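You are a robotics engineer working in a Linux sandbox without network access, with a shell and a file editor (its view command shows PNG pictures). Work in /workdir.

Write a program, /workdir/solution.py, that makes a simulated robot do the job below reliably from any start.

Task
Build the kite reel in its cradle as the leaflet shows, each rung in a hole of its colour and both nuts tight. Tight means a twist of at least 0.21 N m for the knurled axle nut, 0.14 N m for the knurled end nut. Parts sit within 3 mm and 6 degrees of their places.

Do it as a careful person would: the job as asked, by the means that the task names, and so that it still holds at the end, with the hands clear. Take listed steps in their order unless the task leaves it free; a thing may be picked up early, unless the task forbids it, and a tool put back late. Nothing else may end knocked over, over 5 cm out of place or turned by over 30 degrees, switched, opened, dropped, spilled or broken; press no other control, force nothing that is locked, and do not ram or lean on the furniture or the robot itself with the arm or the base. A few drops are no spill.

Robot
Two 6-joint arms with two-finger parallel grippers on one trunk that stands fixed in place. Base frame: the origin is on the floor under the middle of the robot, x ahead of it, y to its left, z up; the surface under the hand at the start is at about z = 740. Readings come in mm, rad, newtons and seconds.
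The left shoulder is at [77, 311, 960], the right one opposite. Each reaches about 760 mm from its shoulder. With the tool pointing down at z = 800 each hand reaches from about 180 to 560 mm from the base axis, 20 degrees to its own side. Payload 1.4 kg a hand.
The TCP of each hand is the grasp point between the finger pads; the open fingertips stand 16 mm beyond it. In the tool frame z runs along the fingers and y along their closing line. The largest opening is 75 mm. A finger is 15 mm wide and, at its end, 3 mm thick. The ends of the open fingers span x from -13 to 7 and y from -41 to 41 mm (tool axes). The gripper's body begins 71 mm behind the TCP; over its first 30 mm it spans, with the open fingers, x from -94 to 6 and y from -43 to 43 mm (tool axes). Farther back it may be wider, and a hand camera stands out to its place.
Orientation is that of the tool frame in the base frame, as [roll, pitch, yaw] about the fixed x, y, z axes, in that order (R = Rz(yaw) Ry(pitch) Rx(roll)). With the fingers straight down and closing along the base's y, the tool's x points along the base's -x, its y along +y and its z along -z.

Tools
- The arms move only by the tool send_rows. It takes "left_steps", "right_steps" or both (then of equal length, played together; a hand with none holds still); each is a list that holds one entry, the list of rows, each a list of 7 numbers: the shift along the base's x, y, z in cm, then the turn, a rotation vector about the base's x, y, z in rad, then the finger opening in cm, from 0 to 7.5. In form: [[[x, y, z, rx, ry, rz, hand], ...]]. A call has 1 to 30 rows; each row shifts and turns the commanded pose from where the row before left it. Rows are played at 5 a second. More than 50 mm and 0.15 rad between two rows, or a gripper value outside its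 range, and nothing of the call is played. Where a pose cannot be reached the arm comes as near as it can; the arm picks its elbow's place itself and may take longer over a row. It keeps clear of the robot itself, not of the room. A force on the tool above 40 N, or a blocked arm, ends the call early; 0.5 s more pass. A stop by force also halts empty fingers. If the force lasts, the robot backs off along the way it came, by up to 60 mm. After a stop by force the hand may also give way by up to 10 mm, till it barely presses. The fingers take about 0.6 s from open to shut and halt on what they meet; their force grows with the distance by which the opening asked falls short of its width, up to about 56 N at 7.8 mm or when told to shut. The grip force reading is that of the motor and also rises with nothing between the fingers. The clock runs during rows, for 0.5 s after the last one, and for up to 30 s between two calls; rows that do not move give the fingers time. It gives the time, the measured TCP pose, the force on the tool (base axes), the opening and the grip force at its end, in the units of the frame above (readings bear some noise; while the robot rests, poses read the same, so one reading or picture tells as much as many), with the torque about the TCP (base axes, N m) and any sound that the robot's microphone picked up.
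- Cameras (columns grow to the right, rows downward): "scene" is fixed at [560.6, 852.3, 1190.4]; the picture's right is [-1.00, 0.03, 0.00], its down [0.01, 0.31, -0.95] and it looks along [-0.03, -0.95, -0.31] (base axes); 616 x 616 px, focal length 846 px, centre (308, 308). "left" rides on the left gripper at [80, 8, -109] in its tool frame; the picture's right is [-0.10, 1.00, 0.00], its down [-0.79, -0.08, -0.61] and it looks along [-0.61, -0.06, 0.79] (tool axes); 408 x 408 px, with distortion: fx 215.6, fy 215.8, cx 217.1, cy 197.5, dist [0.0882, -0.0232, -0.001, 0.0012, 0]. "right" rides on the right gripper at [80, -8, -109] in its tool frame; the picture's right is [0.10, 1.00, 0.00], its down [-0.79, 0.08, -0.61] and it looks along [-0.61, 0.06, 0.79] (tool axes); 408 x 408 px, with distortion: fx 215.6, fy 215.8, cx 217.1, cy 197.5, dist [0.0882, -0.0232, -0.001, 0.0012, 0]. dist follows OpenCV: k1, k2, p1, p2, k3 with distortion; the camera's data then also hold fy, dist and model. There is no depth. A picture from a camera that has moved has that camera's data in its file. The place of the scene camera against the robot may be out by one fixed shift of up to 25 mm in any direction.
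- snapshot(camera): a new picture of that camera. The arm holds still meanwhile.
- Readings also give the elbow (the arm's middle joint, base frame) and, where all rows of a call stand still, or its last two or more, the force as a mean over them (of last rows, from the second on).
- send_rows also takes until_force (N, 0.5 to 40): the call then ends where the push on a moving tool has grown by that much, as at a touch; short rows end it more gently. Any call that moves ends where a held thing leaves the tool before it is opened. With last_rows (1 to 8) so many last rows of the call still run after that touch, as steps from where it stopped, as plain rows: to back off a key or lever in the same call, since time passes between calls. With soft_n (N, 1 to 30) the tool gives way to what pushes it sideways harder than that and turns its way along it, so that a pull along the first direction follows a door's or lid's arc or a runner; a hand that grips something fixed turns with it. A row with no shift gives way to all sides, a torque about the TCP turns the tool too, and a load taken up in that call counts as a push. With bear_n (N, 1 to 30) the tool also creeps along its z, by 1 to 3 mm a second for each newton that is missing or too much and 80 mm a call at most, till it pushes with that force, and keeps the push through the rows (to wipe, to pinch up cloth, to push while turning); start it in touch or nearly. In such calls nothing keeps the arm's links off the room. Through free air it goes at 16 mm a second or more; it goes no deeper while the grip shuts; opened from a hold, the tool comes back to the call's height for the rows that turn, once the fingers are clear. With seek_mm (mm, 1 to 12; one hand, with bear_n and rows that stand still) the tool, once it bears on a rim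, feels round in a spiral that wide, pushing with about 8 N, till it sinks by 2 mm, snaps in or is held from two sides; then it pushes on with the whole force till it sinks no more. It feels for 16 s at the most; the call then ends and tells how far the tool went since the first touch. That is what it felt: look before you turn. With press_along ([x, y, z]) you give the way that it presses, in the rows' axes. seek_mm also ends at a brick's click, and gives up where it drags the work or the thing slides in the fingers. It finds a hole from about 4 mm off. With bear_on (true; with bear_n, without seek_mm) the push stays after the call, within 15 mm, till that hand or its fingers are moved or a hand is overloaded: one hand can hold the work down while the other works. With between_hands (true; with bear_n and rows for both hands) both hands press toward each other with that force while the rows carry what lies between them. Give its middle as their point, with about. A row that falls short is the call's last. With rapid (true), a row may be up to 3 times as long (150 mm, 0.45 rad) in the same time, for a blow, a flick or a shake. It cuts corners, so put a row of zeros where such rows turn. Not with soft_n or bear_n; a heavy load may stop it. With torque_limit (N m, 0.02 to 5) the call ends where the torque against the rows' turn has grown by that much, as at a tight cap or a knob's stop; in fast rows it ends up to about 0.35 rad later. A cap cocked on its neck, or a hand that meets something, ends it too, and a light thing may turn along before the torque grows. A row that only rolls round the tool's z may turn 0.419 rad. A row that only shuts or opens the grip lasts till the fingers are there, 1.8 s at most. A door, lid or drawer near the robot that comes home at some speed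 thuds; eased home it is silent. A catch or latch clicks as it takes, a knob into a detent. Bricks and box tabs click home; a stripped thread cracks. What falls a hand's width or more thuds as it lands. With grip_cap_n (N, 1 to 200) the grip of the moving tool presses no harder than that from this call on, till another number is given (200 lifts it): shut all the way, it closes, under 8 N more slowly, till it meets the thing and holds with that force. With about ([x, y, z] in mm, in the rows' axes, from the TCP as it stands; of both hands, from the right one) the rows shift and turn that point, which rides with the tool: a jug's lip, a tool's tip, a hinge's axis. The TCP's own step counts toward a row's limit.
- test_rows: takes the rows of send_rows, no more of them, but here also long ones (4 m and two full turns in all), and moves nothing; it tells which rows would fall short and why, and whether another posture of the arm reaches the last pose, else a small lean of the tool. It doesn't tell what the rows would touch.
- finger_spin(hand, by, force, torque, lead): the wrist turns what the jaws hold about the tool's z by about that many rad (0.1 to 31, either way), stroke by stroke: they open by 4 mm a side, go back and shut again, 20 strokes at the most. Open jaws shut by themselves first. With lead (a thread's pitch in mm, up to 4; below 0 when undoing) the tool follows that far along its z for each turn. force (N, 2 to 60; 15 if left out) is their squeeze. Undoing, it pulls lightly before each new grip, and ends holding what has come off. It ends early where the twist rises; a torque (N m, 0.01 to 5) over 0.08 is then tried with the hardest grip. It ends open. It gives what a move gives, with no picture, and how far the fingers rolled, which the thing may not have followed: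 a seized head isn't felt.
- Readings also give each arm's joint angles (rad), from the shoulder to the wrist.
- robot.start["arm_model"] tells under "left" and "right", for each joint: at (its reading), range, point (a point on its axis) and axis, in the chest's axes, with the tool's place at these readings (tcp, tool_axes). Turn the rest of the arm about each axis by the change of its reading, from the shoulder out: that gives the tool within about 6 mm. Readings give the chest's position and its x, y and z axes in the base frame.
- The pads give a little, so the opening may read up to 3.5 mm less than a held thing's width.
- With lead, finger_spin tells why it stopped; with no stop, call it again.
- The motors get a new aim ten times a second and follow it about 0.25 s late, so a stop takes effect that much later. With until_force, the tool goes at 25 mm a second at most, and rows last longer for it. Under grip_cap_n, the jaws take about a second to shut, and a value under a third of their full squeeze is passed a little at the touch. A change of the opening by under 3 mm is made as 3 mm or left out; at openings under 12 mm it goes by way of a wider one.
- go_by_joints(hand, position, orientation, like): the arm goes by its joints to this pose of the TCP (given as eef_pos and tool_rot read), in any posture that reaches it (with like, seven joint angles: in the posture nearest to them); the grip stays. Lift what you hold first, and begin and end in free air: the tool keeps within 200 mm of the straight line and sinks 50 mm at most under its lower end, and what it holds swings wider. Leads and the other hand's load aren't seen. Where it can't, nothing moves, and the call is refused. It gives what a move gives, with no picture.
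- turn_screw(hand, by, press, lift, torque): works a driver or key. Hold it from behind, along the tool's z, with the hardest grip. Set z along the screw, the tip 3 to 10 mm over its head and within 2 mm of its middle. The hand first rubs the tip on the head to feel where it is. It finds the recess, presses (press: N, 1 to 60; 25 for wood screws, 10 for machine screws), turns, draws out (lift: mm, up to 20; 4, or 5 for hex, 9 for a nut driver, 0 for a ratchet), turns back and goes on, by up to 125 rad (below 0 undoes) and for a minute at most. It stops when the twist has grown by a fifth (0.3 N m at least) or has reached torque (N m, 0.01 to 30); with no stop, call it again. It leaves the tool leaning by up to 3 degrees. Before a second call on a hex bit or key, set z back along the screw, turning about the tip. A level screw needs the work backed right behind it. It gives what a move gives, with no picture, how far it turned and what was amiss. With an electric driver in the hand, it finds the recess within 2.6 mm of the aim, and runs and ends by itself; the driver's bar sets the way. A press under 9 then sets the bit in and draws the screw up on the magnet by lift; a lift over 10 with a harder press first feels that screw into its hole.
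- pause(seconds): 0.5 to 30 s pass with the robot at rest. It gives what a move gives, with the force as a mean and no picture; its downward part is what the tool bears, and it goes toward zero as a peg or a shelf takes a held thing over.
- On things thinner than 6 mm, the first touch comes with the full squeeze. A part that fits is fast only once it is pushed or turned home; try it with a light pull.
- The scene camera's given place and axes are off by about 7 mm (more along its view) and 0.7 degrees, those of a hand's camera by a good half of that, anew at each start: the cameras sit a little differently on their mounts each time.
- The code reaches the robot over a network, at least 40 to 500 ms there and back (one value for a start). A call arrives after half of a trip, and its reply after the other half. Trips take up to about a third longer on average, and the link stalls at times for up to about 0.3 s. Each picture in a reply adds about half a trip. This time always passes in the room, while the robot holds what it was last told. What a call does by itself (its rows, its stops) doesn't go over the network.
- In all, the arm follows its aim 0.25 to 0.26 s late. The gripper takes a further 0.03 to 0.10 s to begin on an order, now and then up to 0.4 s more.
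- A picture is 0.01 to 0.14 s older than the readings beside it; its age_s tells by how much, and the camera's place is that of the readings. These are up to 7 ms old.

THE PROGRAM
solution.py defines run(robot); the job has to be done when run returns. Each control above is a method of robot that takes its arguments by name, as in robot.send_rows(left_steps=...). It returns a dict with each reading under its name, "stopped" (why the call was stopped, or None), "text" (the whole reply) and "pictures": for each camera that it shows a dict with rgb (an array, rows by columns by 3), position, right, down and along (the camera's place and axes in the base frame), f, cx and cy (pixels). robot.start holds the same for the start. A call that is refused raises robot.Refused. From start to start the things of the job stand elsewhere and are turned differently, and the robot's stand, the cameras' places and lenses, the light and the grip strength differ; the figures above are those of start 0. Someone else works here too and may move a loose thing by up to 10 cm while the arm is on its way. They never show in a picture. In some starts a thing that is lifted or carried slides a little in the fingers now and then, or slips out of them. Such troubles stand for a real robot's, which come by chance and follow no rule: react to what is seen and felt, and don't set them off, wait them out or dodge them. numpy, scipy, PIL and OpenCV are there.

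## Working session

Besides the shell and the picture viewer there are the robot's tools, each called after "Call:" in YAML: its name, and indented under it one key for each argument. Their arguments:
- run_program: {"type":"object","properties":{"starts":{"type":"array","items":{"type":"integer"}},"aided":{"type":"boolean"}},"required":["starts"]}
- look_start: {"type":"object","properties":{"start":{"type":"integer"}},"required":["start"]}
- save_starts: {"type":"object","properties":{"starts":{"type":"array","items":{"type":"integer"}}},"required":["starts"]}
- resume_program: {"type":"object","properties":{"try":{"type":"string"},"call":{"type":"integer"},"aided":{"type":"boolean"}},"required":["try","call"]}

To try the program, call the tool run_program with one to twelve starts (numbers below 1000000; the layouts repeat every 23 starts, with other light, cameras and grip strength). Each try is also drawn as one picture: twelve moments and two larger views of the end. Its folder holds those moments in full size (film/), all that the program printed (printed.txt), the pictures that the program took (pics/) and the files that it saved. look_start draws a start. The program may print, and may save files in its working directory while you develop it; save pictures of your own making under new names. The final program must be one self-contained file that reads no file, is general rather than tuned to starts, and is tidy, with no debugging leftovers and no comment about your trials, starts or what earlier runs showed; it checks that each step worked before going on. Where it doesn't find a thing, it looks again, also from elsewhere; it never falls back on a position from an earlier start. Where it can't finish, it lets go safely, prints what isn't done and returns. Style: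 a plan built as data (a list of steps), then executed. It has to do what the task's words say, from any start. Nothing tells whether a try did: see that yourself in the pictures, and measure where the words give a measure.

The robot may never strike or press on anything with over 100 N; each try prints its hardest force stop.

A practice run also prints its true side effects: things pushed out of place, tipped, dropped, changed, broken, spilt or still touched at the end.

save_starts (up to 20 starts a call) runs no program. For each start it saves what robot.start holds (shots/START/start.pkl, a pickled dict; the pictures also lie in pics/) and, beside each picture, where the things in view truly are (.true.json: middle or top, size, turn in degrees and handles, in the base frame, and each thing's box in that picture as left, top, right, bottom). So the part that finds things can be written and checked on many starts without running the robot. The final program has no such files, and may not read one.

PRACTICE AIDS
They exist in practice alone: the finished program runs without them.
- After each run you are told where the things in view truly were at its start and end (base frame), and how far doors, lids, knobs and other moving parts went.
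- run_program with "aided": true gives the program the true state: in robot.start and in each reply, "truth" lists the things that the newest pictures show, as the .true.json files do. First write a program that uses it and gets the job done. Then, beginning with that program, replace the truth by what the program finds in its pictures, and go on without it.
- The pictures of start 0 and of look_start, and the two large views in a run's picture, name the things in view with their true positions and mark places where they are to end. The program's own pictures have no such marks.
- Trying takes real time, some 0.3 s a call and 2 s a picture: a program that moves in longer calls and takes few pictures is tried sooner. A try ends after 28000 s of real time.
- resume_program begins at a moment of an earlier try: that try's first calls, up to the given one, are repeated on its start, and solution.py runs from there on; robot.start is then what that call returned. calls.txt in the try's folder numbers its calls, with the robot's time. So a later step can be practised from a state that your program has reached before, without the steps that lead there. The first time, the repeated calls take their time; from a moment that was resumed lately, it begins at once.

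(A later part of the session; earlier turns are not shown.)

```bash
cd /workdir; cat src/75_handling*
```

```text
# ----------------------------------------------------------------------------
# Taking parts and putting them in
# ----------------------------------------------------------------------------
CLEAR_OF_ENTRY = 7.0
HOME = 1.1
# Ways in which a part may have slipped in the fingers: along the tool's x and z, and round the closing line.
SLIPS = [(0, 0, 0), (5, 3, 0), (-5, -3, 0), (9, 6, 0), (-3, 5, 0), *((x, z, swing) for x, z in ((0, 0), (4, 2.5)) for swing in (14, -14, 28, -28))]


def go_to(shop, arm, tool, without=None):
    q, possible = arm.model.solve(tool, spare=0.0)
    if not possible:
        raise Trouble(f"the {arm.hand} arm cannot reach that far")
    arm.travel(q, shop.cloud(arm, without))


def recheck(shop, part, views, spread, anchored=True):
    """Corrects a part's pose by new views; false if it doesn't show there."""
    subject = Subject(part.kind.drums, part.pose, spread, shop.screens(part), (9,))
    fit_poses(views, [subject], anchored)
    there = agreement(subject) > 0.25
    part.pose = subject.pose if there else part.pose
    return there


def follow(shop, part, tool, views):
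    """The tool's pose, shifted as far as the views correct the part's; None if they don't show it."""
    before, level, upright = place(part.pose), bed_of(part), tilt_of(part.pose) < 0.1
    spread = leeway(2.5, 1.0, 0.5, 1.0 * (part.kind is CHEEK) + 1e-3) if upright else leeway(2.5, 2.5, 5)
    if not recheck(shop, part, views, spread):
        return None
    moved = place(part.pose) - before
    return shift(*moved[:2], bed_of(part) - level if upright else moved[2]) @ tool


def hover_over(shop, arm, part, tool):
    """Brings the hand near a part and looks; returns the view and the tool's corrected pose.

    A part that doesn't show is lost, unless other views have found it there again since."""
    shop.park(shop.other(arm))
    go_to(shop, arm, drawn(tool, *HOVER), part)
    view = arm.look()
    seen = follow(shop, part, tool, [view])
    if seen is None and not any(norm(spot - place(part.pose)) < 4 for spot in shop.unseen):
        shop.unseen.append(place(part.pose))
        raise Lost(f"the {part.kind.name} is no longer where it was")
    return view, tool if seen is None else seen


def take(shop, choice):
    """Grips a part, looking at it on the way, and lifts it. A thin one is pinched with the fingertips on its bed."""
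    arm, part, kind = choice.arm, choice.part, choice.part.kind
    sink = 2.5 * (kind.thin and not release_height(kind, choice.grip))
    arm.set_fingers(choice.opening)
    first, tool = hover_over(shop, arm, part, part.pose @ choice.grip)
    tool = drawn(tool, 0, -sink)
    arm.sync()
    arm.slide(drawn(tool, 0, 8))
    for _ in range(2):
        arm.settle(tool, step=6, within=1.2)
        tool = follow(shop, part, tool, [arm.look(), first])
        if tool is None or norm(place(arm.tool) - place(tool)) < 2.0:
            break
    arm.set_fingers(0, grip_cap_n=kind.squeeze)
    if not -4.0 < arm.gap - kind.width < 3.0:
        arm.set_fingers(choice.opening)
        arm.slide(drawn(arm.aimed, *HOVER))
        raise Lost(f"the fingers did not close on the {kind.name}")
    part.pose = part.pose @ turn(X, np.pi * (choice.grip[2, 2] > 0))
    arm.load, arm.grasp = part, inverse(arm.tool) @ part.pose
    arm.grasp[1, 3] = 0.0
    arm.slide(drawn(arm.aimed, 0, 32), step=7)


def drag(shop, way):
    """Pulls a flat part along, under the shut fingertips or with the foot of the load."""
    arm, part = way.arm, way.part
    arm.set_fingers(0)
    tools = hover_over(shop, arm, part, way.tools[0])[1] @ inverse(way.tools[0]) @ way.tools
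    for height in (20, 0) if arm.load else (6,):
        arm.settle(drawn(tools[0], 0, height), within=1.5)
    part.pose = shift(way.pull) @ part.pose
    poses = [arm.aimed, *drawn(tools, 0, 0 if arm.load else -7)]
    arm.play(arm.model.solve(np.vstack([line(a, b, 7) for a, b in zip(poses, poses[1:])]))[0], hold=1)
    arm.slide(drawn(arm.aimed, 0, 35), hold=1)


def watch(shop, arm, mark):
    """Brings the other arm's camera to see the load and the mark under it, across this arm's line of sight."""
    watcher, kind = shop.other(arm), arm.load.kind
    skin = kind.skin[kind.skin[:, 2] < 25 - kind.height / 2]
    rim = skin[norm(skin[:, :2], axis=1) > 0.55 * min(kind.drums[0].radius, 16)]
    rim = carry(arm.tool @ arm.grasp, rim[::1 + len(rim) // 25])
    below = mark + circle(6, count=6)
    middle = (mark + place(arm.tool @ arm.grasp)) / 2
    watcher.set_fingers(0)
    q = watcher.viewpoints(middle + np.r_[np.eye(3), -np.eye(3)] * max(35, kind.radius), (160, 340),
                           rad([-22 if kind.thin else 10, 48 if kind is CHEEK else 35]), watcher.bearing(mark) + rad([-70, 70]), roll=0.3, count=9000)
    eyes = place(watcher.model.tool(q) @ watcher.model.mount)
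    screens = [solid.at(arm.tool) for solid in hand_solids(arm.hand, arm.gap)] + shop.screens()[:-1]
    screens = [solid for solid in screens if solid.distance(mark) < 150]
    seen = [1 - np.mean([np.any([solid.hides(eyes, point, 1.0) for solid in screens], 0) for point in points], 0) for points in (rim, below)]
    rays, own = unit((eyes - mark) * [1, 1, 0]), unit((place(arm.tool @ arm.model.mount) - mark) * [1, 1, 0])
    merit = seen[0] * (seen[1] + 0.1) * np.abs(np.cross(rays, own)[:, 2]) / norm(eyes - mark, axis=1)
    merit *= np.minimum(unit(eyes - mark)[:, 2], 0.55) if kind is CHEEK else 1
    cloud = shop.cloud(watcher)
    for batch in np.array_split(q[np.argsort(-merit)], len(q) // 100 + 1) if len(q) else ():
        free = batch[watcher.clearance(batch, cloud) > 27]
        if len(free):
            return watcher.travel(free[0], cloud)
    raise Trouble(f"the {watcher.hand} camera finds no place to watch from")


def seated(arm, seat):
    """The tool's pose, near its present one, that stands the load upright on the seat."""
    kind, held = arm.load.kind, arm.tool @ arm.grasp
    swing = np.cross(held[:3, 2], [0, 0, 1])
    swing = unit(swing) * max(tilt_of(held) - rad(1.2), 0)
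    swing[2] = ((yaw_of(seat) - yaw_of(held) + np.pi / 8) % (np.pi / 4) - np.pi / 8) * (kind is CHEEK)
    tool, foot = nudge(np.r_[0, 0, 0, swing]) @ arm.tool, shift(0, 0, -kind.height / 2)
    return shift(place(seat @ foot) - place(tool @ arm.grasp @ foot)) @ tool


def play_in_hand(arm):
    """A gripped part may slide along the pads and swing about their closing line, but hardly across them."""
    pads = turn(Z, np.arctan2(-arm.grasp[1, 0], arm.grasp[1, 1]))[:3, :3]
    return np.kron(np.eye(2), pads) @ np.diag([2.5, 0.35, 2.0, *rad([1.2, 3, 2 * (arm.load.kind is CHEEK) + 1e-3])])


def locate_load(shop, arm, seat, views):
    """Corrects the grasp by what the views show of the load; returns the seat's pose as they see it."""
    kind, middle, fits = arm.load.kind, place(arm.grasp), []
    screens = views[0].own_hand + (shop.screens() if seat.marks is RINGS else [])
    for x, z, swing in SLIPS:
        grasp = shift(middle * [1, 0, 1] + [x, 0, z]) @ turn(Y, rad(swing)) @ shift(-middle) @ arm.grasp
        held = Subject(kind.drums, arm.tool @ grasp, play_in_hand(arm), screens, (0 if kind.thin else 9, 9))
        marks = Subject(seat.marks, shop.disc, leeway(2.5, 1.0, 0.1, 2) if seat.marks is RINGS else leeway(3, 0.5, 0.1), screens, (9,))
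        fit_poses(views, [held, marks])
        fits.append((agreement(held), held.pose, marks.pose))
        if fits[0][0] > (0.68 if kind.thin else 0.52):
            break
    score, held, reel = max(fits, key=lambda fit: fit[0] + 0.1 * (fit is fits[0]))
    if score < 0.2:
        raise Trouble(f"the {kind.name} does not show in the fingers")
    arm.grasp = inverse(arm.tool) @ held
    return reel @ inverse(shop.disc) @ seat.pose


def line_up(shop, arm, seat, offset):
    """Hovers the load over its entry as both cameras see it; returns the seat's pose as they see it."""
    for _ in range(4):
        pose = shift(offset) @ locate_load(shop, arm, seat, [arm.look(), shop.other(arm).look()])
        entry = drawn(seated(arm, pose), 0, seat.rise)
        if tilt_of(arm.tool @ arm.grasp) > rad(11):
            raise Trouble(f"the {arm.load.kind.name} has swung in the fingers")
        near = norm((place(entry) - place(arm.tool))[:2]) < 3 and norm(rotation_between(entry, arm.tool)) < rad(2.5)
        arm.sync()
        arm.slide(drawn(entry, 0, CLEAR_OF_ENTRY + 3), step=6)
        arm.sync()
        arm.slide(drawn(entry, 0, CLEAR_OF_ENTRY - 3 * near), step=4, hold=1)
        if near:
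            break
    arm.sync()
    return pose


def over(tool, goal):
    return tool[2, 3] - goal[2, 3]


def lower(arm, goal, snags):
    """Lowers the load toward the goal till it catches, gently past the snags; returns how far short it stays."""
    stops = np.r_[np.subtract(snags, 4), np.subtract(snags, 8), -3]
    while (left := over(arm.tool, goal)) > HOME:
        height = over(arm.aimed, goal)
        if left - height > (2.8 if np.abs(stops - height).min() < 3 else 4.5):
            break
        arm.slide(drawn(goal, 0, max(height - 16, -3, *stops[stops < height - 1.5])), step=6)
    return left


def stir(arm, size, press):
    """Presses the load down while circling it once and twisting it to and fro."""
    middle = drawn(arm.aimed, 0, over(arm.tool, arm.aimed) - press)
    axis, phase = shift(place(middle @ arm.grasp)), np.linspace(0, 2 * np.pi, 8)
    ring = shift(size * np.cos(phase), size * np.sin(phase), 0) @ axis @ turn(Z, rad(1.5 * size) * np.sin(phase)) @ inverse(axis)
    arm.play(arm.model.solve(np.vstack([ring @ middle, [middle]]))[0])
    arm.slide(drawn(middle, 0, min(press - 2, over(arm.tool, middle))))


def work_in(arm, goal, snags):
    """Lowers the load and works it free where it catches; returns how far short of the goal it stays."""
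    pin = arm.load.kind in RUNGS.values()
    left, sizes = lower(arm, goal, snags), [1.5] if pin else [1.5, 2.5]
    while left > HOME and sizes:
        size = sizes.pop(0)
        stir(arm, size, 4 + 2 * size * (left < snags[0] - 10))
        before, left = left, lower(arm, goal, snags)
        sizes = [1.5, 2.5] if left < before - 8 else sizes
    if pin and left > 2.5:
        arm.slide(drawn(arm.aimed, 0, over(arm.tool, arm.aimed) + 1.5))
        arm.feel_for_hole()
    return over(arm.tool, goal)


def is_home(shop, arm, seat, left, release):
    """Whether a load that stays that far short of its goal is in; the cameras judge where a catch feels much the same."""
    if seat.marks is AXLE or release > 0 or left > 8:
        return left <= (HOME if arm.load.kind is CHEEK else 3.5)
    arm.slide(drawn(arm.aimed, 0, max(over(arm.tool, arm.aimed) - 0.5, 0)), hold=1)
    pose = locate_load(shop, arm, seat, [arm.look(), shop.other(arm).look()])
    return over(arm.tool @ arm.grasp, pose) < min(3.2, 0.55 * seat.rise)


def let_go(arm, pose):
    """Opens the fingers on a part that rests at the pose, and draws them away."""
    part, arm.load = arm.load, None
    part.pose = pose
    arm.set_fingers(min(part.kind.width + 12, 75))
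    arm.sync()
    arm.slide(drawn(arm.tool, *RETREAT), hold=1)
    return part


def insert(shop, arm, seat, tool):
    """Carries the load to its seat with the tool turned that way and works it in; returns its pose there."""
    kind = arm.load.kind
    hover = drawn(tool, 0, seat.rise + CLEAR_OF_ENTRY - release_height(kind, inverse(arm.grasp)))
    go_to(shop, arm, drawn(hover, 0, 10 if arm.model.solve(drawn(hover, 0, 10))[1] else 3))
    arm.slide(hover, step=4, hold=1)
    watch(shop, arm, place(seat.pose) + [0, 0, seat.rise - kind.height / 2])
    for offset in np.vstack([np.zeros((2, 3)), circle(1.3, count=3)]):
        pose = line_up(shop, arm, seat, offset)
        release = release_height(kind, inverse(arm.grasp))
        upright, snags = drawn(seated(arm, pose), 0, release), np.subtract(seat.snags, release)
        for aside, spin in zip([np.zeros(3), *circle(1.2, count=5)[[0, 2, 4, 1, 3]]], rad([0, 1.5, -1.5, 3, -3, 0])):
            goal = shift(aside) @ pose @ turn(Z, spin) @ inverse(pose) @ upright
            left = work_in(arm, goal, snags)
            if is_home(shop, arm, seat, left, release):
                return seat.pose @ turn(Z, rotation_between(seat.pose, pose)[2])
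            if left > snags[0] - 16:
                break
            arm.slide(drawn(goal, 0, left + 9), step=5)
        arm.slide(drawn(goal, 0, snags[0] + CLEAR_OF_ENTRY + 2), step=7, hold=1)
    raise Trouble(f"the {kind.name} does not go in")


def withdraw(arm, seat):
    """Draws a load that is on its way into the seat straight up and out."""
    away = place(arm.tool @ arm.grasp) - place(seat.pose)
    if norm(away[:2]) < 12 and away[2] < seat.rise + CLEAR_OF_ENTRY:
        arm.slide(drawn(arm.aimed, 0, seat.rise + CLEAR_OF_ENTRY + 2 - away[2]), step=7, hold=1)


def put(shop, arm, seat):
    """Puts the load in its seat and lets go. Where that fails, the hand comes again with another heading."""
    kind, steps = arm.load.kind, np.arange(len(HEADINGS))
    shunned = np.where(steps % (len(steps) // kind.turns) > 0, np.inf, 0)
    for _ in range(3):
        tools, cost = seating_costs(arm, kind, inverse(arm.grasp), seat, shop.cloud(arm))
        best = (cost + shunned).argmin()
        if np.isinf(cost + shunned).all():
            break
        try:
            pose = insert(shop, arm, seat, tools[best])
        except Lost:
            raise
        except Trouble as trouble:
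            print(f"Backing off, as {trouble}.")
        else:
            return let_go(arm, pose)
        withdraw(arm, seat)
        shop.park(shop.other(arm))
        shunned += np.maximum(20 - 3 * np.abs((steps - best + 36) % 72 - 36), 0)
    raise Trouble(f"the {kind.name} cannot be seated from this grip")


def sits(shop, part, views, sure=0.25):
    """Whether the views show the part upright at the height it should have. Notes how the reel has turned."""
    screens = shop.screens(part)
    seen = Subject(part.kind.drums, part.pose, leeway(1.5, 3, 2), screens)
    rings = Subject(RINGS, shop.disc, leeway(2, 1, 0.1, 2), screens)
    fit_poses(views, [seen, rings] if part.kind in RUNGS.values() else [seen], anchored=False)
    if part.kind in RUNGS.values() and agreement(rings) > 0.4:
        shop.disc = shop.disc @ turn(Z, rotation_between(shop.disc, rings.pose)[2])
    return agreement(seen) > sure and abs(over(seen.pose, part.pose)) < 3.5 and tilt_of(seen.pose) < rad(7)


def centre_on(shop, arm, nut, stroke):
    """Brings the open fingers round a nut on the axle and finds its middle from both ends of the stroke."""
    middle, spread = len(stroke) // 2, leeway(3, 2.5, 0.3)
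    go_to(shop, arm, drawn(nut.pose @ stroke[middle], *HOVER), nut)
    views = [arm.look()]
    if not recheck(shop, nut, views, spread):
        raise Lost(f"the {nut.kind.name} is not on the axle")
    arm.settle(nut.pose @ stroke[middle], step=8, within=1.5)
    for swing in (stroke[middle:], stroke[::-1]):
        arm.play(arm.model.solve(nut.pose @ swing[1:])[0], hold=1)
        views.append(arm.look())
    recheck(shop, nut, views, spread, anchored=False)
    nut.pose = shift(place(nut.pose)) @ turn(Z, yaw_of(nut.pose))
    arm.settle(nut.pose @ stroke[0], step=4, within=1.0, tries=2)


def wring(arm, nut, stroke, thread, firm):
    """Grips a nut anew and turns it, quickly over the whole stroke or firmly and slowly; true if it resists."""
    way = arm.model.solve(nut.pose @ stroke)[0]
    back = way[np.abs(way - arm.aim).sum(1).argmin()::-1]
    arm.play([arm.aim, *back, way[0]], [nut.kind.width + 11] * (len(back) + 1) + [0], grip_cap_n=thread.squeeze * (1 if firm else 0.66))
    if abs(arm.gap - nut.kind.width) > 4:
        raise Lost(f"the fingers did not close on the {nut.kind.name}")
    angles = STROKE_STEP * (np.arange(1, 21) / 4 if firm else np.arange(1, len(stroke)))
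    sunk = np.minimum(thread.pitch * angles / (2 * np.pi), max(nut.pose[2, 3] - DISC_TOP - thread.height, 0))
    tools = shift(0, 0, -sunk) @ nut.pose @ turn(Z, -angles) @ stroke[0]
    nut.pose = shift(0, 0, -sunk[-1]) @ nut.pose
    try:
        arm.play(arm.model.solve(tools)[0], torque_limit=thread.twist * (1 if firm else 0.72))
    except Stopped as stop:
        return "torque" in str(stop)
    return False


def tighten(shop, nut, thread):
    """Turns a nut down its thread till it resists three strokes in a row, the last two with the full twist."""
    floor = DISC_TOP + thread.height
    arm, stroke = choose_strokes(shop, nut, max(nut.pose[2, 3] - floor, 0))
    if arm is None:
        raise Trouble(f"no arm can turn the {nut.kind.name}")
    arm.set_fingers(nut.kind.width + 11)
    centre_on(shop, arm, nut, stroke)
    turns = (1.2 * max(nut.pose[2, 3] - floor, 0) + 1.5) / thread.pitch
    resisted, strokes_left = 0, 2 * np.pi * turns / (STROKE_STEP * (len(stroke) - 1))
    try:
        while resisted < 3 and strokes_left > -4:
            firm = resisted > 0 or strokes_left <= 0
            resisted = resisted + 1 if wring(arm, nut, stroke, thread, firm) else 0
            strokes_left -= (resisted == 0) * (0.4 if firm else 1)
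    finally:
        arm.set_fingers(nut.kind.width + 11)
        arm.sync()
        arm.slide(drawn(arm.tool, *HOVER), hold=1)
    nut.pose[2, 3] = floor
    return resisted == 3 and sits(shop, nut, [arm.look()])


def bare_spots(shop, arm, radius):
    """Bare spots of the bench for a part of that radius, the near and roomy ones first, all some way apart."""
    spots, room = GRID[::3, ::3].reshape(-1, 3) * [1, 1, 0] + [0, 0, BENCH], shop.bench.room(shop.standing())[::3, ::3].ravel()
    out = norm((spots - place(arm.model.base))[:, :2], axis=1)
    remote = norm(spots - place(arm.tool), axis=1) + 3 * np.maximum(radius + 35 - room, 0) + 3 * np.maximum(out - 620, 0)
    remote[(room < radius + 8) | (norm((spots - place(shop.disc))[:, :2], axis=1) > 400)] = np.inf
    while np.isfinite(remote.min()):
        spot = spots[remote.argmin()]
        yield spot
        remote[norm(spots - spot, axis=1) < 30] = np.inf


def set_down(shop, arm, suits=None):
    """Puts the load back, or else on a bare spot that suits: a rung on its side, other parts upright."""
    part, kind, cloud = arm.load, arm.load.kind, shop.cloud(arm)
    stance = turn(Y, np.pi / 2 * (kind in RUNGS.values())) @ turn(Z, np.pi - yaw_of(inverse(arm.grasp)))
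    grip = stance @ inverse(arm.grasp)
    drop = max(0, 2.5 - lowest(kind, stance) - carry(grip, np.vstack([s.corners for s in arm.solids()[:2]]))[:, 2].min())
    spots = ((spot + [0, 0, lowest(kind, stance)], drop) for spot in islice(bare_spots(shop, arm, max(kind.radius, lowest(kind, turn(Y, np.pi / 2) @ stance))), 25))
    if suits is None and kind not in RUNGS.values() and tilt_of(part.pose) < 0.1:
        spots = chain([(place(part.pose), 1.0)], spots)
    for spot, drop in spots:
        tools = shift(spot + [0, 0, drop]) @ HEADINGS @ grip
        cost = strain(arm, way_down(tools, 10), cloud, kind.width + 12)
        tool, pose = tools[cost.argmin()], shift(spot) @ HEADINGS[cost.argmin()] @ stance
        if np.isfinite(cost.min()) and (suits is None or suits(pose)):
            go_to(shop, arm, drawn(tool, 0, 20))
            arm.settle(drawn(tool, 0, 10))
            lower(arm, tool, [4])
            return let_go(arm, pose)
    raise Trouble(f"there is no room to set the {kind.name} down")


def pull_near(shop, part, will_do):
    """Pulls a flat part to a pose that will do, as far as there is a way. A nut is raked, as it tips under the fingertips."""
    rake = None if part.kind.thin else choose_rake(shop, part, will_do)
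    if rake:
        take(shop, rake)
    for _ in range(4):
        way = choose_drag(shop, part, [rake.arm] if rake else shop.arms, will_do)
        if way is None:
            break
        drag(shop, way)
        shop.find_again(part)
        if will_do(part.pose):
            break
    if rake:
        shop.find_again(set_down(shop, rake.arm))


def bring_near(shop, part, suits):
    """Carries a part to a pose that suits, if there is a way; a flat one that no hand can lift is pulled nearer first."""
    if part.kind.height < 20 and choose(shop, [part]) is None:
        pull_near(shop, part, lambda pose: handy(shop, part.kind, None, pose) or suits(pose))
    choice = None if suits(part.pose) else choose(shop, [part])
    if choice:
        take(shop, choice)
        shop.find_again(set_down(shop, choice.arm, suits))
```

```bash
cd /workdir; cat src/80_plan* src/90_run* src/60_survey*
```

```text
# ----------------------------------------------------------------------------
# The plan
# ----------------------------------------------------------------------------
ATTEMPTS = 5


@dataclass
class Fit:
    """Puts a part on the axle or into a hole, its middle at that height over the bottom cheek."""
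    kind: Kind
    height: float
    hole: int = None
    begun: bool = False

    def __str__(self):
        return f"fit the {self.kind.name}" + ("" if self.hole is None else f" in hole {self.hole}")

    def seat(self, disc):
        foot = DISC_TOP + self.height - self.kind.height / 2
        if self.hole is not None:
            return Seat(disc @ shift(HOLES[self.hole] + [0, 0, self.height]), [DISC_TOP - foot], RINGS)
        snags = [level - foot for level in (AXLE_TOP, AXLE_SHOULDER, PIN_TOP) if level > foot + 4 and (level != PIN_TOP or self.kind is CHEEK)]
        return Seat(disc @ shift(0, 0, self.height), snags or [AXLE_TOP - foot], SLEEVED_AXLE if foot > AXLE_TOP - 20 else AXLE)

    def fetch(self, shop, seat):
        """Takes a loose part of the kind in a way that suits the seat; returns the arm and the part."""
        if not shop.loose(self.kind):
            raise Lost(f"no {self.kind.name} is to be seen")
        choice = choose(shop, shop.loose(self.kind), seat)
        if choice is None:
            bring_near(shop, shop.loose(self.kind)[0], partial(handy, shop, self.kind, seat))
            choice = choose(shop, shop.loose(self.kind), seat)
        if choice is None:
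            raise Trouble(f"no arm can bring the {self.kind.name} to its place")
        take(shop, choice)
        return choice.arm, choice.part

    def do(self, shop):
        """On a repeat, a part that is missing from the bench is first looked for in the seat."""
        seat = self.seat(shop.disc)
        part = Part(self.kind, seat.pose, fitted=True)
        if self.begun and self.kind in shop.missing() and sits(shop, part, shop.inspect(place(seat.pose)), sure=0.4):
            return shop.parts.append(part)
        arm, part = self.fetch(shop, seat)
        self.begun = True
        try:
            put(shop, arm, seat)
            part.fitted = sits(shop, part, [each.look() for each in shop.arms if each is arm or seat.marks is not RINGS])
        except Lost as trouble:
            print(f"Looking for it, as {trouble}.")
            part.pose = seat.pose
        shop.park(shop.other(arm))
        shop.park(arm)
        part.fitted = part.fitted or sits(shop, part, shop.inspect(place(seat.pose)), sure=0.36)
        if not part.fitted:
            raise Lost(f"the {self.kind.name} does not sit in its place")


@dataclass
class Tighten:
    """Turns a nut down its thread to about that height, till it takes that twist from fingers with that squeeze."""
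    kind: Kind
    height: float
    pitch: float
    twist: float
    squeeze: float

    def __str__(self):
        return f"tighten the {self.kind.name}"

    def do(self, shop):
        nut = next(part for part in shop.parts if part.kind is self.kind)
        tight = tighten(shop, nut, self)
        for arm in shop.arms:
            shop.park(arm)
        if not tight:
            raise Trouble(f"the {self.kind.name} does not get tight")


@dataclass
class Gather:
    """Brings parts nearer while the reel is still low, where they would be out of reach at their turn."""
    fits: list

    def __str__(self):
        return "gather the far parts"

    def do(self, shop):
        for k, fit in enumerate(self.fits):
            later = copy(shop)
            later.parts = [part for part in shop.parts if all(part.kind is not done.kind for done in self.fits[:k])]
            later.parts += [Part(done.kind, done.seat(shop.disc).pose, True) for done in self.fits[:k]]
            for part in shop.loose(fit.kind) if fit.hole is None else ():
                suits = partial(handy, later, fit.kind, fit.seat(shop.disc))
                if not suits(part.pose):
                    bring_near(shop, part, suits)


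def make_plan(disc):
    """The leaflet's steps. The far holes come first, as the hand has to pass over the near ones."""
    holes = np.argsort(-carry(disc, HOLES)[:, 0])
    steps = [
        Fit(HUB, 25.0),
        *(Fit(RUNGS[HOLE_COLOURS[hole]], 24.3, hole) for hole in holes),
        Fit(CHEEK, 61.0),
        Fit(STEEL, 74.3),
        Fit(AXLE_NUT, 90.3),
        Tighten(AXLE_NUT, 83.3, pitch=1.25, twist=0.27, squeeze=50),
        Fit(GUARD, 92.8),
        Fit(SLEEVE, 130.3),
        Fit(NYLON, 167.3),
        Fit(END_NUT, 186.3),
        Tighten(END_NUT, 180.3, pitch=1.0, twist=0.185, squeeze=42),
    ]
    return [Gather([step for step in steps if isinstance(step, Fit)]), *steps]


def stand_down(shop):
    """Sets down what is held and parks both arms. One may have to wait for the other to get out of its way."""
    first, second = sorted(shop.arms, key=lambda arm: arm.load is not None)
    with suppress(Trouble):
        shop.park(first)
    for arm in (second, first):
        if arm.load:
            set_down(shop, arm)
        shop.park(arm)


def carry_out(shop, step):
    """Does a step; after trouble it clears the hands, looks over the bench anew and tries again."""
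    for attempt in range(ATTEMPTS):
        try:
            if attempt:
                stand_down(shop)
                shop.survey_again()
            return step.do(shop)
        except Trouble as trouble:
            print(f"Could not {step} yet: {trouble}.")
    if not isinstance(step, Gather):
        raise Trouble(f"{ATTEMPTS} tries to {step} failed")
    stand_down(shop)


def run(robot):
    shop, to_do = Workshop(robot), ["find the reel and its parts"]
    try:
        for arm in shop.arms:
            shop.park(arm)
        for arm in shop.arms:
            shop.calibrate_arm(arm)
        shop.take_stock()
        to_do = make_plan(shop.disc)
        while to_do:
            carry_out(shop, to_do[0])
            del to_do[0]
        print("The reel is built.")
    except Exception as trouble:
        print(f"Stopped: {trouble}. Not done: {'; '.join(map(str, to_do))}.")
        with suppress(Trouble, robot.Refused):
            stand_down(shop)


# ----------------------------------------------------------------------------
# Getting to know the arms and the bench
# ----------------------------------------------------------------------------
PARKED = (-0.45, 230, 70, 0.3)
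FACING_WALL = (0.0, 400, 150, 1.2)
# Postures to look over the bench from: inward swing, reach, height over the shoulder, tilt.
NEAR_LOOKS = [(0.0, 300, 80, 0.15), (0.25, 370, 80, 0.3), (0.5, 310, 80, 0.3)]
FAR_LOOKS = [(0.55, 480, 60, 0.45), (0.25, 490, 50, 0.42), (0.0, 470, 50, 0.36)]


class Workshop:
    """The two arms and all that is known about the bench."""

    def __init__(self, robot):
        self.arms = [Arm(robot, hand) for hand in ("right", "left")]
        self.disc, self.bench = None, None
        self.views, self.parts, self.unseen = [], [], []

    def other(self, arm):
        return self.arms[arm is self.arms[0]]

    def nearest(self, spot):
        return min(self.arms, key=lambda arm: norm(spot - place(arm.model.base)))

    def standing(self, without=None):
        return [part for part in self.parts if part is not without and all(part is not arm.load for arm in self.arms)]

    def loose(self, kind):
        return [part for part in self.parts if part.kind is kind and not part.fitted]

    def cloud(self, arm, without=None):
        """Points on all that the arm must not touch, with a wide berth for the other arm's upper part."""
        other = self.other(arm).points()
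        points = [other, other[other[:, 0] < 380] + [0, 45 * SIDE[arm.hand], 0]] + [part.points() for part in self.standing(without)]
        points += [] if self.disc is None else [carry(self.disc, REEL_POINTS)]
        return np.vstack(points + ([self.bench.points(self.parts)] if self.bench else []))

    def screens(self, without=None):
        """The bodies that may hide a thing from a camera."""
        return [solid for part in self.standing(without) for solid in part.solids()] + [DISC.solid.at(self.disc @ shift(0, 0, -7))]

    def strike(self, arm, posture):
        swing, *rest = posture
        q = arm.posture(-SIDE[arm.hand] * swing, *rest)
        if np.abs(q - arm.q).max() > 0.06:
            arm.travel(q, self.cloud(arm))

    def park(self, arm):
        self.strike(arm, PARKED)

    def ring_pixels(self, view):
        """Where the rings lie in a view, numbered as in the other views; None if they don't show."""
        seen = sight_disc(view)
        if seen is None:
            return None
        if self.disc is None:
            self.disc = shift(*place(seen)[:2], DISC_TOP) @ turn(Z, yaw_of(seen))
        quarters = np.round(rotation_between(seen, self.disc)[2] / (np.pi / 2))
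        return view.project(carry(seen @ turn(Z, quarters * np.pi / 2), HOLES))

    def calibrate_arm(self, arm):
        """Finds the arm's errors from its own fingertips and from the rings, coming nearer as they get known."""
        tips, rings = [], []

        def look():
            self.views.append(arm.look())
            pixels = self.ring_pixels(self.views[-1])
            rings.extend([] if pixels is None else [(self.views[-1], pixels)])

        def refit():
            while True:
                self.disc, off = calibrate(arm.model, self.disc, rings, tips, loose=arm is self.arms[0])
                if len(rings) <= 5 or off.max() < 0.4:
                    return
                del rings[off.argmax()]

        for swing in (0.0, 0.4, -0.3):
            self.strike(arm, (swing, *FACING_WALL[1:]))
            for opening in (75, 36):
                arm.set_fingers(opening)
                view = arm.look()
                seen = sight_fingers(view)
                tips += [] if seen is None else [(view, *seen)]
            if len(tips) >= 2:
                break
        arm.set_fingers(0)
        for posture in NEAR_LOOKS + [(swing, 400, 110, 0.55) for swing in (0.3, 0.6, 0.9, 0.0)]:
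            if posture in NEAR_LOOKS or not rings:
                self.strike(arm, posture)
                look()
        if not rings or not tips:
            raise Trouble(f"the {arm.hand} camera does not find the reel or its own fingers")
        for distance, margin in [((270, 340), 30)] * 2 + [((210, 280), 20)] * 3 + [((170, 230), 10)] * 8:
            if len(rings) >= 9 and margin == 10:
                break
            refit()
            bearing = arm.bearing(place(self.disc))
            q = arm.viewpoints(carry(self.disc, 1.2 * HOLES), distance, rad([25, 70]), bearing + rad([-45, 45]), roll=0.5)
            wide = self.cloud(arm) + [0, 0, margin]
            wide = np.vstack([wide + offset for offset in circle(margin, count=4)])
            q = q[:400][(arm.clearance(q[:400], wide) > 25) & (place(arm.model.tool(q[:400]))[:, 2] > BENCH + 125 + margin)]
            if len(q):
                novelty = norm((q[:, None] - [view.q for view, _ in rings]) * [2, 1, 1, 1, 1, 0.7], axis=-1).min(-1)
                arm.travel(q[novelty.argmax()], wide)
                look()
        if len(rings) < 6:
            raise Trouble(f"the {arm.hand} camera sees the reel too poorly")
        refit()
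        wood = carry(self.disc, circle(30))
        arm.model.wood = np.median(np.vstack([lookup(view.colour, view.project(wood)) for view, _ in rings]), axis=0)
        self.look_over(arm, FAR_LOOKS)
        for view in self.views:
            view.locate()

    def look_over(self, arm, postures):
        arm.set_fingers(0)
        for posture in postures:
            self.strike(arm, posture)
            self.views.append(arm.look())
        self.park(arm)

    def peer(self, arm, spot, distance, elevation):
        """A list with a picture of the spot from a new side, or an empty one if the arm finds no free place for that."""
        cloud, screens = self.cloud(arm), self.screens()
        q = arm.viewpoints(spot + circle(50, count=4), distance, rad(elevation), arm.bearing(spot) + rad([-50, 50]))[:80]
        q = q[(arm.clearance(q, cloud) > 25) & (place(arm.model.tool(q))[:, 2] > BENCH + 130)] if len(q) else q
        if not len(q):
            return []
        eyes = place(arm.model.tool(q) @ arm.model.mount)
        earlier = unit(np.array([place(view.camera) for view in self.views] + [spot]) - spot)
        novelty = norm(unit(eyes - spot)[:, None] - earlier, axis=-1).min(1)
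        arm.travel(q[(sum(solid.hides(eyes, spot, 3.0) for solid in screens) - 0.9 * novelty).argmin()], cloud)
        return [arm.look()]

    def look_closer(self, spots):
        """Takes a picture of each spot from above, with the nearer arm."""
        for arm in self.arms:
            for spot in spots:
                if arm is self.nearest(spot):
                    self.views += self.peer(arm, spot, (200, 320), (35, 85))
            self.park(arm)

    def inspect(self, spot):
        """Pictures of a spot on the reel from the side, by both arms."""
        views = []
        for arm in self.arms:
            views += self.peer(arm, spot, (170, 250), (20, 40))
            self.park(arm)
        return views

    def missing(self):
        return [kind for kind, count in KIT.items() if count > sum(part.kind is kind for part in self.parts)]

    def vacant(self, kind, without, spot):
        """Whether a part of that kind can lie on the spot."""
        return self.bench.wanted(spot) and all(apart(Part(kind, shift(spot)), part) for part in self.standing(without))

    def find_parts(self, kinds):
        """Finds the loose parts of these kinds anew in the pictures at hand."""
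        for kind in kinds:
            known, wanted = self.loose(kind), partial(self.vacant, kind, None)
            self.parts = [part for part in self.parts if part not in known]
            count = KIT[kind] - sum(part.kind is kind for part in self.parts)
            self.parts += find(kind, count, self.views, wanted, self.screens(), [part.pose for part in known]) if count else []
        for part in (part for kind in RUNGS.values() if kind in kinds for part in self.loose(kind)):
            score, again = examine(part.kind, [part.pose], self.views, self.screens(part))
            part.pose = bedded(again).pose if score > 0.4 else part.pose
        self.bench.note_under(part for part in self.parts if not part.fitted)

    def take_stock(self):
        """Maps the bench and finds all loose parts, looking from more places while some are missing."""
        self.bench = BenchMap(self.views, self.disc)
        self.find_parts(list(KIT))
        for radius in (200, 300, 130):
            if self.missing():
                spots = carry(self.disc, circle(radius, BENCH - DISC_TOP, 10) @ turn(Z, radius)[:3, :3])
                self.look_closer([spot for spot in spots if self.bench.wanted(spot)])
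                self.find_parts(self.missing())

    def find_again(self, part):
        """Corrects the pose of a part that has just been moved to about there."""
        self.views = []
        self.look_closer([place(part.pose)] * 3)
        found = find(part.kind, 1, self.views, partial(self.vacant, part.kind, part), self.screens(part), [part.pose])
        if not found:
            raise Lost(f"the {part.kind.name} is not where it was left")
        part.pose = found[0].pose
        self.bench.note_under([part])

    def survey_again(self):
        self.views = []
        for arm in self.arms:
            self.look_over(arm, NEAR_LOOKS + FAR_LOOKS)
        self.take_stock()
```

```bash
cd /workdir; cat src/40_find* src/20_solids*
```

```text
# ----------------------------------------------------------------------------
# Finding parts
# ----------------------------------------------------------------------------
def lowest(kind, pose):
    """How far a part reaches below its middle."""
    return kind.height / 2 * abs(pose[2, 2]) + kind.drums[0].radius * np.sin(tilt_of(pose))


def patches(view, kind, level):
    """For each patch of the kind's paint and size: where it lies on that level, and the way it stretches."""
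    painted, light = view.paint(kind.paint) > 0.5, view.colour[..., 1] / view.model.wood[1]
    masks = [cv2.morphologyEx(mask.astype(np.uint8), cv2.MORPH_OPEN, np.ones((3, 3), np.uint8))
             for mask in [painted] + [painted & (light > floor) for floor in (0.75, 1.0) if kind is HUB]]
    body, found = kind.drums[0], []
    sizes = np.array([np.pi * body.radius**2, 2 * body.radius * (body.high - body.low)])
    for contour in (c for mask in masks for c in cv2.findContours(mask, cv2.RETR_LIST, cv2.CHAIN_APPROX_NONE)[0]):
        if 8 < len(contour) < 700:
            rim = view.on_level(contour[:, 0].astype(float), level)[:, :2]
            m = cv2.moments(cv2.convexHull(rim.astype(np.float32)))
            spot = np.array([m["m10"], m["m01"], level * m["m00"]]) / max(m["m00"], 1e-6)
            steep = -unit(spot - place(view.camera))[2]
            if steep > 0.25 and 0.3 * sizes.min() < m["m00"] * steep < 1.6 * sizes.sum():
                found.append((*spot, 0.5 * np.arctan2(2 * m["mu11"], m["mu20"] - m["mu02"])))
    return found


def guesses(kind, views, level, wanted):
    """Spots at which views show a patch, the best attested first, each with the way the patch stretches."""
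    found = [(*patch, k) for k, view in enumerate(views) for patch in patches(view, kind, level) if wanted(np.array(patch[:3]))]
    found = np.array(found).reshape(-1, 5)
    near = norm(found[:, None, :2] - found[:, :2], axis=-1) < 6 + 0.1 * kind.height + 0.2 * kind.drums[0].radius
    onlookers = 3 + sum(view.shows(found[:, :3]) & (unit(place(view.camera) - found[:, :3])[:, 2] > 0.4) for view in views)
    while near.any():
        votes = np.array([len(set(found[row, 4])) for row in near])
        group = near[(votes * (votes > 1) / onlookers).argmax()].copy()
        if votes.max() < 2:
            return
        yield found[group, :3].mean(0), np.angle(np.exp(2j * found[group, 3]).sum()) / 2
        near[group], near[:, group] = False, False


def best_views(views, kind, pose, screens, count):
    """Near views that show most of a part, taken from places well apart."""
    points = carry(pose, kind.skin[::max(1, len(kind.skin) // 24)])
    rays = np.array([place(pose) - place(view.camera) for view in views])
    merit = np.array([view.shows(points, screens).mean() ** 2 for view in views]) * (1 - 2 * unit(rays)[:, 2]) / norm(rays, axis=1)
    chosen = []
    while len(chosen) < count and merit.max() > 3e-4:
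        chosen.append(views[merit.argmax()])
        merit *= np.clip(norm(unit(rays) - unit(rays[merit.argmax()]), axis=1) / 0.4, 0, 1) ** 0.5
    return chosen


def agreement(subject):
    """The share of a fitted outline that found an edge, each view counting by the root of its points."""
    weight = np.sqrt(subject.support[:, 0])
    return weight @ subject.support[:, 1] / (weight.sum() + 1.5)


def turned_to_holes(pose, views):
    """The top cheek's pose, spun so that its holes lie on the darkest spots."""
    spins = pose @ turn(Z, rad(np.arange(0, 45, 1.5)))
    holes = carry(spins, HOLES - [0, 0, 2])
    light = sum(lookup(view.colour, view.project(holes)).sum((1, 2)) for view in views)
    return spins[light.argmin()]


def examine(kind, poses, views, screens):
    """Fits a part from each of the poses; returns the best agreement and the part, or 0 and None."""
    views = best_views(views, kind, poses[0], screens, 4)
    best = (0.0, None)
    for pose in poses if views else ():
        subject = Subject(kind.drums, pose, leeway(4, 3, 8 if kind.height < 20 else 4), screens)
        fit_poses(views, [subject], anchored=False)
        if kind is CHEEK:
            subject = Subject(kind.drums, turned_to_holes(subject.pose, views), leeway(2, 2, 2, 2), screens, (0,))
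            fit_poses(views, [subject], anchored=False)
        best = max(best, (agreement(subject), Part(kind, subject.pose)), key=lambda entry: entry[0])
        if best[0] < 0.25 and tilt_of(pose) < 0.1:
            break
    return best


def bed_of(part):
    """The nearest of the levels that such a part usually stands on."""
    levels = BENCH + np.array(part.kind.rests)
    return levels[np.abs(levels + part.kind.height / 2 - part.pose[2, 3]).argmin()]


def bedded(part):
    """The part, put exactly upright on its bed if it is nearly so."""
    z = bed_of(part) + part.kind.height / 2
    if tilt_of(part.pose) < rad(9) and abs(z - part.pose[2, 3]) < 4 + part.kind.height / 20:
        part.pose = shift(*place(part.pose)[:2], z) @ turn(Z, yaw_of(part.pose))
    return part


def stances(kind):
    """For each way a part may lie: the level of its middle and its turns for a patch that stretches along x."""
    leans = [shift(0, 0, 4) @ turn(Z, a) @ turn(Y, rad(28)) for a in rad(np.arange(0, 360, 60)) if kind in (AXLE_NUT, END_NUT)]
    for rest in kind.rests:
        yield BENCH + rest + kind.height / 2, [np.eye(4)] + leans
    if kind.height > 0.45 * kind.width and kind is not CHEEK:
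        headings = (0, 90) if kind.reversible else (0, 90, 180, 270)
        yield BENCH + kind.radius, [turn(Z, a) @ turn(Y, np.pi / 2) for a in rad(headings)]


def apart(a, b):
    """Whether two parts can both be there."""
    return norm(place(a.pose) - place(b.pose)) > 0.8 * (a.kind.radius + b.kind.radius) * (1 - 0.5 * tilt_of(a.pose) / np.pi)


def find(kind, count, views, wanted, screens, known):
    """Up to that many parts of a kind that the views agree on, the surest first. Known poses are tried before others."""
    found, sure = [], 0.45 if kind.height > 60 or kind is CHEEK else 0.62
    least = sure if kind in (STEEL, NYLON) else 0.7 * sure
    tries = ([shift(spot) @ turn(Z, stretch) @ pose for pose in turns] for level, turns in stances(kind)
             for spot, stretch in islice(guesses(kind, views, level, wanted), 3 * count + 6))
    for poses in chain(([pose] for pose in known), tries):
        score, part = examine(kind, poses, views, screens)
        if score > least and wanted(place(part.pose)) and part.pose[2, 3] - lowest(kind, part.pose) > BENCH - 5:
            rivals = [entry for entry in found if not apart(part, entry[1])]
            if all(score > other for other, _ in rivals):
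                found = sorted([entry for entry in found if entry not in rivals] + [(score, part)], key=lambda entry: -entry[0])
        if sum(score > sure for score, _ in found) >= count:
            break
    return [bedded(part) for _, part in found[:count]]


# ----------------------------------------------------------------------------
# The bench from above
# ----------------------------------------------------------------------------
CELL = 4.0
GRID = shift(*np.meshgrid(np.arange(200, 950, CELL), np.arange(-520, 760, CELL), indexing="ij"), BENCH + 8)[..., :3, 3]
CRADLE_HALF = 89.0
WORK_RADIUS = 480.0


def blot(radius):
    return cv2.getStructuringElement(cv2.MORPH_ELLIPSE, (2 * int(radius / CELL) + 1,) * 2)


class BenchMap:
    """Where the boards lie and where the bench is bare. Boards far from the reel belong to another job."""

    def __init__(self, views, disc):
        total = np.zeros(GRID.shape[:2] + (5,))
        for view in views:
            seen = view.shows(GRID.reshape(-1, 3)).reshape(GRID.shape[:2])
            rays = place(view.camera) - GRID[seen]
            layers = np.dstack([view.colour / view.model.wood, view.paint("board")]).astype(np.float32)
            values = np.c_[lookup(layers, view.project(GRID[seen])), np.ones(len(rays))]
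            total[seen] += values * (rays[:, 2] ** 3 / norm(rays, axis=1) ** 5)[:, None]
        mean = total[..., :4] / np.maximum(total[..., 4:], 1e-12)
        local = carry(inverse(disc), GRID)[..., :2]
        cradle = np.abs(local).max(-1) < CRADLE_HALF
        mask = ((mean[..., 3] > 0.22) & (np.abs(local).max(-1) > CRADLE_HALF + 6)).astype(np.uint8)
        self.ours, self.theirs = np.zeros((2,) + cradle.shape, np.uint8)
        contours, nesting = cv2.findContours(mask, cv2.RETR_CCOMP, cv2.CHAIN_APPROX_NONE)
        cv2.fillPoly(mask, [c for c, inner in zip(contours, nesting[0, :, 3] >= 0) if inner and cv2.contourArea(c) * CELL**2 < 3500], 1)
        mask = cv2.morphologyEx(mask, cv2.MORPH_OPEN, np.ones((5, 5), np.uint8))
        for contour in cv2.findContours(mask, cv2.RETR_EXTERNAL, cv2.CHAIN_APPROX_NONE)[0]:
            column, row = contour[:, 0].mean(0).astype(int)
            if min(cv2.minAreaRect(contour)[1]) * CELL > 32:
                cv2.fillPoly(self.ours if norm(local[row, column]) < 400 else self.theirs, [cv2.convexHull(contour)], 1)
        self.cradle, self.reel = cradle, place(disc)
        shade = np.log(mean[..., :3] + 0.06)
        shade -= np.median(shade[(norm(local, axis=-1) < 250) & ~cradle & (self.ours == 0)], axis=0)
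        self.bare = (np.abs(shade[..., 1]) < 0.45) & (np.abs(shade - shade[..., 1:2]).max(-1) < 0.14)

    def note_under(self, parts):
        """The bench is bare under loose parts and their shadows."""
        for part in parts:
            self.bare |= norm((GRID - place(part.pose))[..., :2], axis=-1) < part.kind.radius + 12 + 0.15 * part.kind.height

    def room(self, parts):
        """For each cell of the grid, how far the bare bench round the cradle reaches from it."""
        _, areas = cv2.connectedComponents((self.bare & ~self.cradle & (self.ours + self.theirs == 0)).astype(np.uint8))
        beside = areas[cv2.dilate(self.cradle.astype(np.uint8), blot(40)) > 0]
        room = CELL * cv2.distanceTransform(np.isin(areas, beside[beside > 0]).astype(np.uint8), cv2.DIST_L2, 5)
        for part in parts:
            extent = max(part.kind.radius, part.kind.height / 2 * np.sin(tilt_of(part.pose)))
            room = np.minimum(room, norm((GRID - place(part.pose))[..., :2], axis=-1) - extent)
        return room

    def wanted(self, spot):
        """Whether a part of this job can lie there."""
        row, column = np.clip(np.round((spot - GRID[0, 0])[:2] / CELL).astype(int), 0, np.array(GRID.shape[:2]) - 1)
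        return 60 < norm((spot - self.reel)[:2]) < WORK_RADIUS and not self.theirs[row, column]

    def points(self, parts):
        """Obstacles: our boards with room for pegs and sockets except round flat or lying parts, and what stands on the others."""
        def dots(mask, every):
            inner = cv2.erode(mask, blot(4)) > 0
            inner[::every, ::every] = False
            return GRID[(mask > 0) & ~inner]

        boards = dots(self.ours, 2)
        tops = boards + [0, 0, 17]
        for part in parts:
            near = norm((boards - place(part.pose))[:, :2], axis=-1) < part.kind.radius + 31
            if part.kind.height < 20:
                tops[near] = boards[near]
            elif tilt_of(part.pose) > 1:
                tops[near, 2] = np.clip(part.pose[2, 3] - part.kind.radius - 3, boards[near, 2], tops[near, 2])
        others = dots(self.theirs, 4)[::2]
        behind = others[others[:, 0] > self.reel[0]]
        return np.vstack([boards, tops, dots(self.cradle.astype(np.uint8), 3) + [0, 0, 5],
                          *(others + [0, 0, z] for z in range(0, 100, 18)), *(behind[::2] + [0, 0, z] for z in range(115, 420, 30))])


# ----------------------------------------------------------------------------
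# Shapes of the kit and of the hands
# ----------------------------------------------------------------------------
BENCH = 740.0
DISC_TOP = BENCH + 52.7
PIN_TOP = BENCH + 110.0
AXLE_SHOULDER = BENCH + 138.0
AXLE_TOP = BENCH + 233.7
HOLE_CIRCLE = 52.0
HOLES = circle(HOLE_CIRCLE, count=8)
HOLE_COLOURS = ["red", "green"] * 4


class Solid:
    """A convex body, kept as its corners and its faces."""

    def __init__(self, corners, faces=None):
        self.corners = np.asarray(corners, float)
        self.faces = np.unique(ConvexHull(self.corners).equations.round(6), axis=0) if faces is None else faces

    def at(self, pose):
        return Solid(carry(pose, self.corners), self.faces @ inverse(pose))

    def distance(self, points):
        return (points @ self.faces[:, :3].T + self.faces[:, 3]).max(-1)

    def hides(self, points, eye, margin):
        """Which points lie behind this body, grown by margin, as seen from eye."""
        start = self.faces[:, :3] @ eye + self.faces[:, 3] - margin
        rate = (points - eye) @ self.faces[:, :3].T
        share = -start / np.where(np.abs(rate) < 1e-9, 1e-9, rate)
        enter = np.where(rate < 0, share, 0).max(-1)
        leave = np.where(rate < 0, 1, share).min(-1)
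        return enter < np.minimum(leave, 1)


@dataclass
class Drum:
    """A round piece of a thing, about the thing's z; flat where low equals high, not looked for without paint."""
    radius: float
    low: float
    high: float
    paint: str
    centre: tuple = (0.0, 0.0, 0.0)

    def __post_init__(self):
        self.middle = np.add(self.centre, [0, 0, (self.low + self.high) / 2])
        ends = [circle(self.radius, z, 12) + self.centre for z in (self.low, self.high)]
        self.solid = Solid(np.vstack(ends)) if self.high > self.low else None

    def skin(self, step=6.0):
        """Points all over the side and the ends."""
        rings = [(self.radius, z) for z in np.linspace(self.low, self.high, int((self.high - self.low) / step) + 2)]
        rings += [(r, z) for r in np.arange(self.radius - 1.5 * step, 2, -1.5 * step) for z in (self.low, self.high)]
        return np.vstack([circle(r, z, int(6.3 * r / step) + 2) for r, z in rings]) + self.centre

    def shows_outline(self, eye, pixel):
        return self.paint and (self.solid or self.radius * abs(unit(eye - self.middle)[2]) > 1.2 * pixel)

    def outline(self, eye, step):
        """Points along the outline as seen from eye, and the outline's direction there."""
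        eye = eye - self.centre
        facing = np.arctan2(eye[1], eye[0])
        half = np.arccos(min(self.radius / norm(eye[:2]), 1.0))
        points, along = [], []
        for z, side in ((self.high, 1), (self.low, -1))[:2 if self.solid else 1]:
            first, last = (half, 2 * np.pi - half) if (eye[2] - z) * side > 0 else (-half, half)
            first, last = (first, last) if self.solid else (0, 2 * np.pi)
            a = facing + spread(first, last, min(step / self.radius, 0.5))
            points.append(np.c_[self.radius * np.cos(a), self.radius * np.sin(a), 0 * a + z])
            along.append(np.c_[-np.sin(a), np.cos(a), 0 * a])
        for a in (facing - half, facing + half) if self.solid else ():
            z = spread(self.low, self.high, step)
            points.append(np.c_[0 * z + self.radius * np.cos(a), 0 * z + self.radius * np.sin(a), z])
            along.append(np.tile([0.0, 0.0, 1.0], (len(z), 1)))
        return np.vstack(points) + self.centre, np.vstack(along)


class Wire:
    """An outline given as a chain of points round a middle."""
    solid = None

    def __init__(self, chain, middle, paint):
        self.chain, self.middle, self.paint = np.asarray(chain, float), np.asarray(middle, float), paint

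    def shows_outline(self, eye, pixel):
        return True

    def outline(self, eye, step):
        pieces = [(a + np.outer(spread(0, 1, 0.5 * step / norm(b - a)), b - a), unit(b - a))
                  for a, b in zip(self.chain, self.chain[1:])]
        return np.vstack([p for p, _ in pieces]), np.vstack([0 * p + along for p, along in pieces])


def spread(first, last, step):
    count = max(1, int(round((last - first) / step)))
    return first + (np.arange(count) + 0.5) * (last - first) / count


def slab(profile, half_width, middle=0.0):
    """A solid from its (x, z) profile in the tool frame."""
    return Solid([(x, middle + y, z) for x, z in profile for y in (-half_width, half_width)])


FINGER = Solid([(x, y, z) for x, z, thick in ((7.3, 14.8, 3), (-5, 16, 3), (-13, 12, 4), (7.3, -16, 10), (7.3, -46, 21),
                                              (7.3, -71, 25), (-92, -71, 25)) for y in (0, thick)])
PALM = slab([(6, -71), (-94, -71), (-94, -101), (6, -101)], 44)
MOTOR = slab([(-12, -101), (-76, -101), (-76, -200), (-12, -200)], 33)
CAMERA = {hand: slab([(100.5, -123), (88, -105), (70, -118), (83, -136)], 13, 8 * s) for hand, s in SIDE.items()}
CAMERA_ROD = {hand: slab([(86, -112), (86, -128), (-14, -152), (-14, -134)], 8, 6 * s) for hand, s in SIDE.items()}
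CAMERA_SQUINT = rad(52.4)


def hand_solids(hand, gap):
    """The two fingers, then the rest of the hand, in the tool frame."""
    finger = FINGER.at(shift(0, gap / 2, 0))
    return [finger, finger.at(np.diag([1.0, -1, 1, 1])), PALM, MOTOR, CAMERA[hand], CAMERA_ROD[hand]]


FINGER_EDGE = np.array([(-26, 0, -14.5), (-12, 0, 6.2), (-2.8, 0, 15.4), (7.3, 0.15, 14.8), (7.3, 2.57, 14.8),
                        (7.3, 3.95, 8), (7.3, 5.9, -4), (7.3, 9.45, -18)])


def finger_edges(gap):
    """The ends of both fingers as their own camera sees them, in the tool frame."""
    return [Wire((FINGER_EDGE + [0, gap / 2, 0]) * [1, s, 1], (3, s * (gap / 2 + 1.5), -5), "dark") for s in (1, -1)]


RINGS = [Drum(11.0, 0, 0, colour, hole) for hole, colour in zip(HOLES, HOLE_COLOURS)]
DISC = Drum(75.0, -40, 0, None)
AXLE = [Drum(2.87, 97, AXLE_TOP - DISC_TOP, "metal")]
SLEEVED_AXLE = [Drum(2.87, 169, AXLE_TOP - DISC_TOP, "metal"), Drum(13.6, 95.8, 164.8, "black")]
REEL_POINTS = np.vstack([DISC.skin(9), Drum(4.0, 0, AXLE_TOP - DISC_TOP, None).skin(5)])
```

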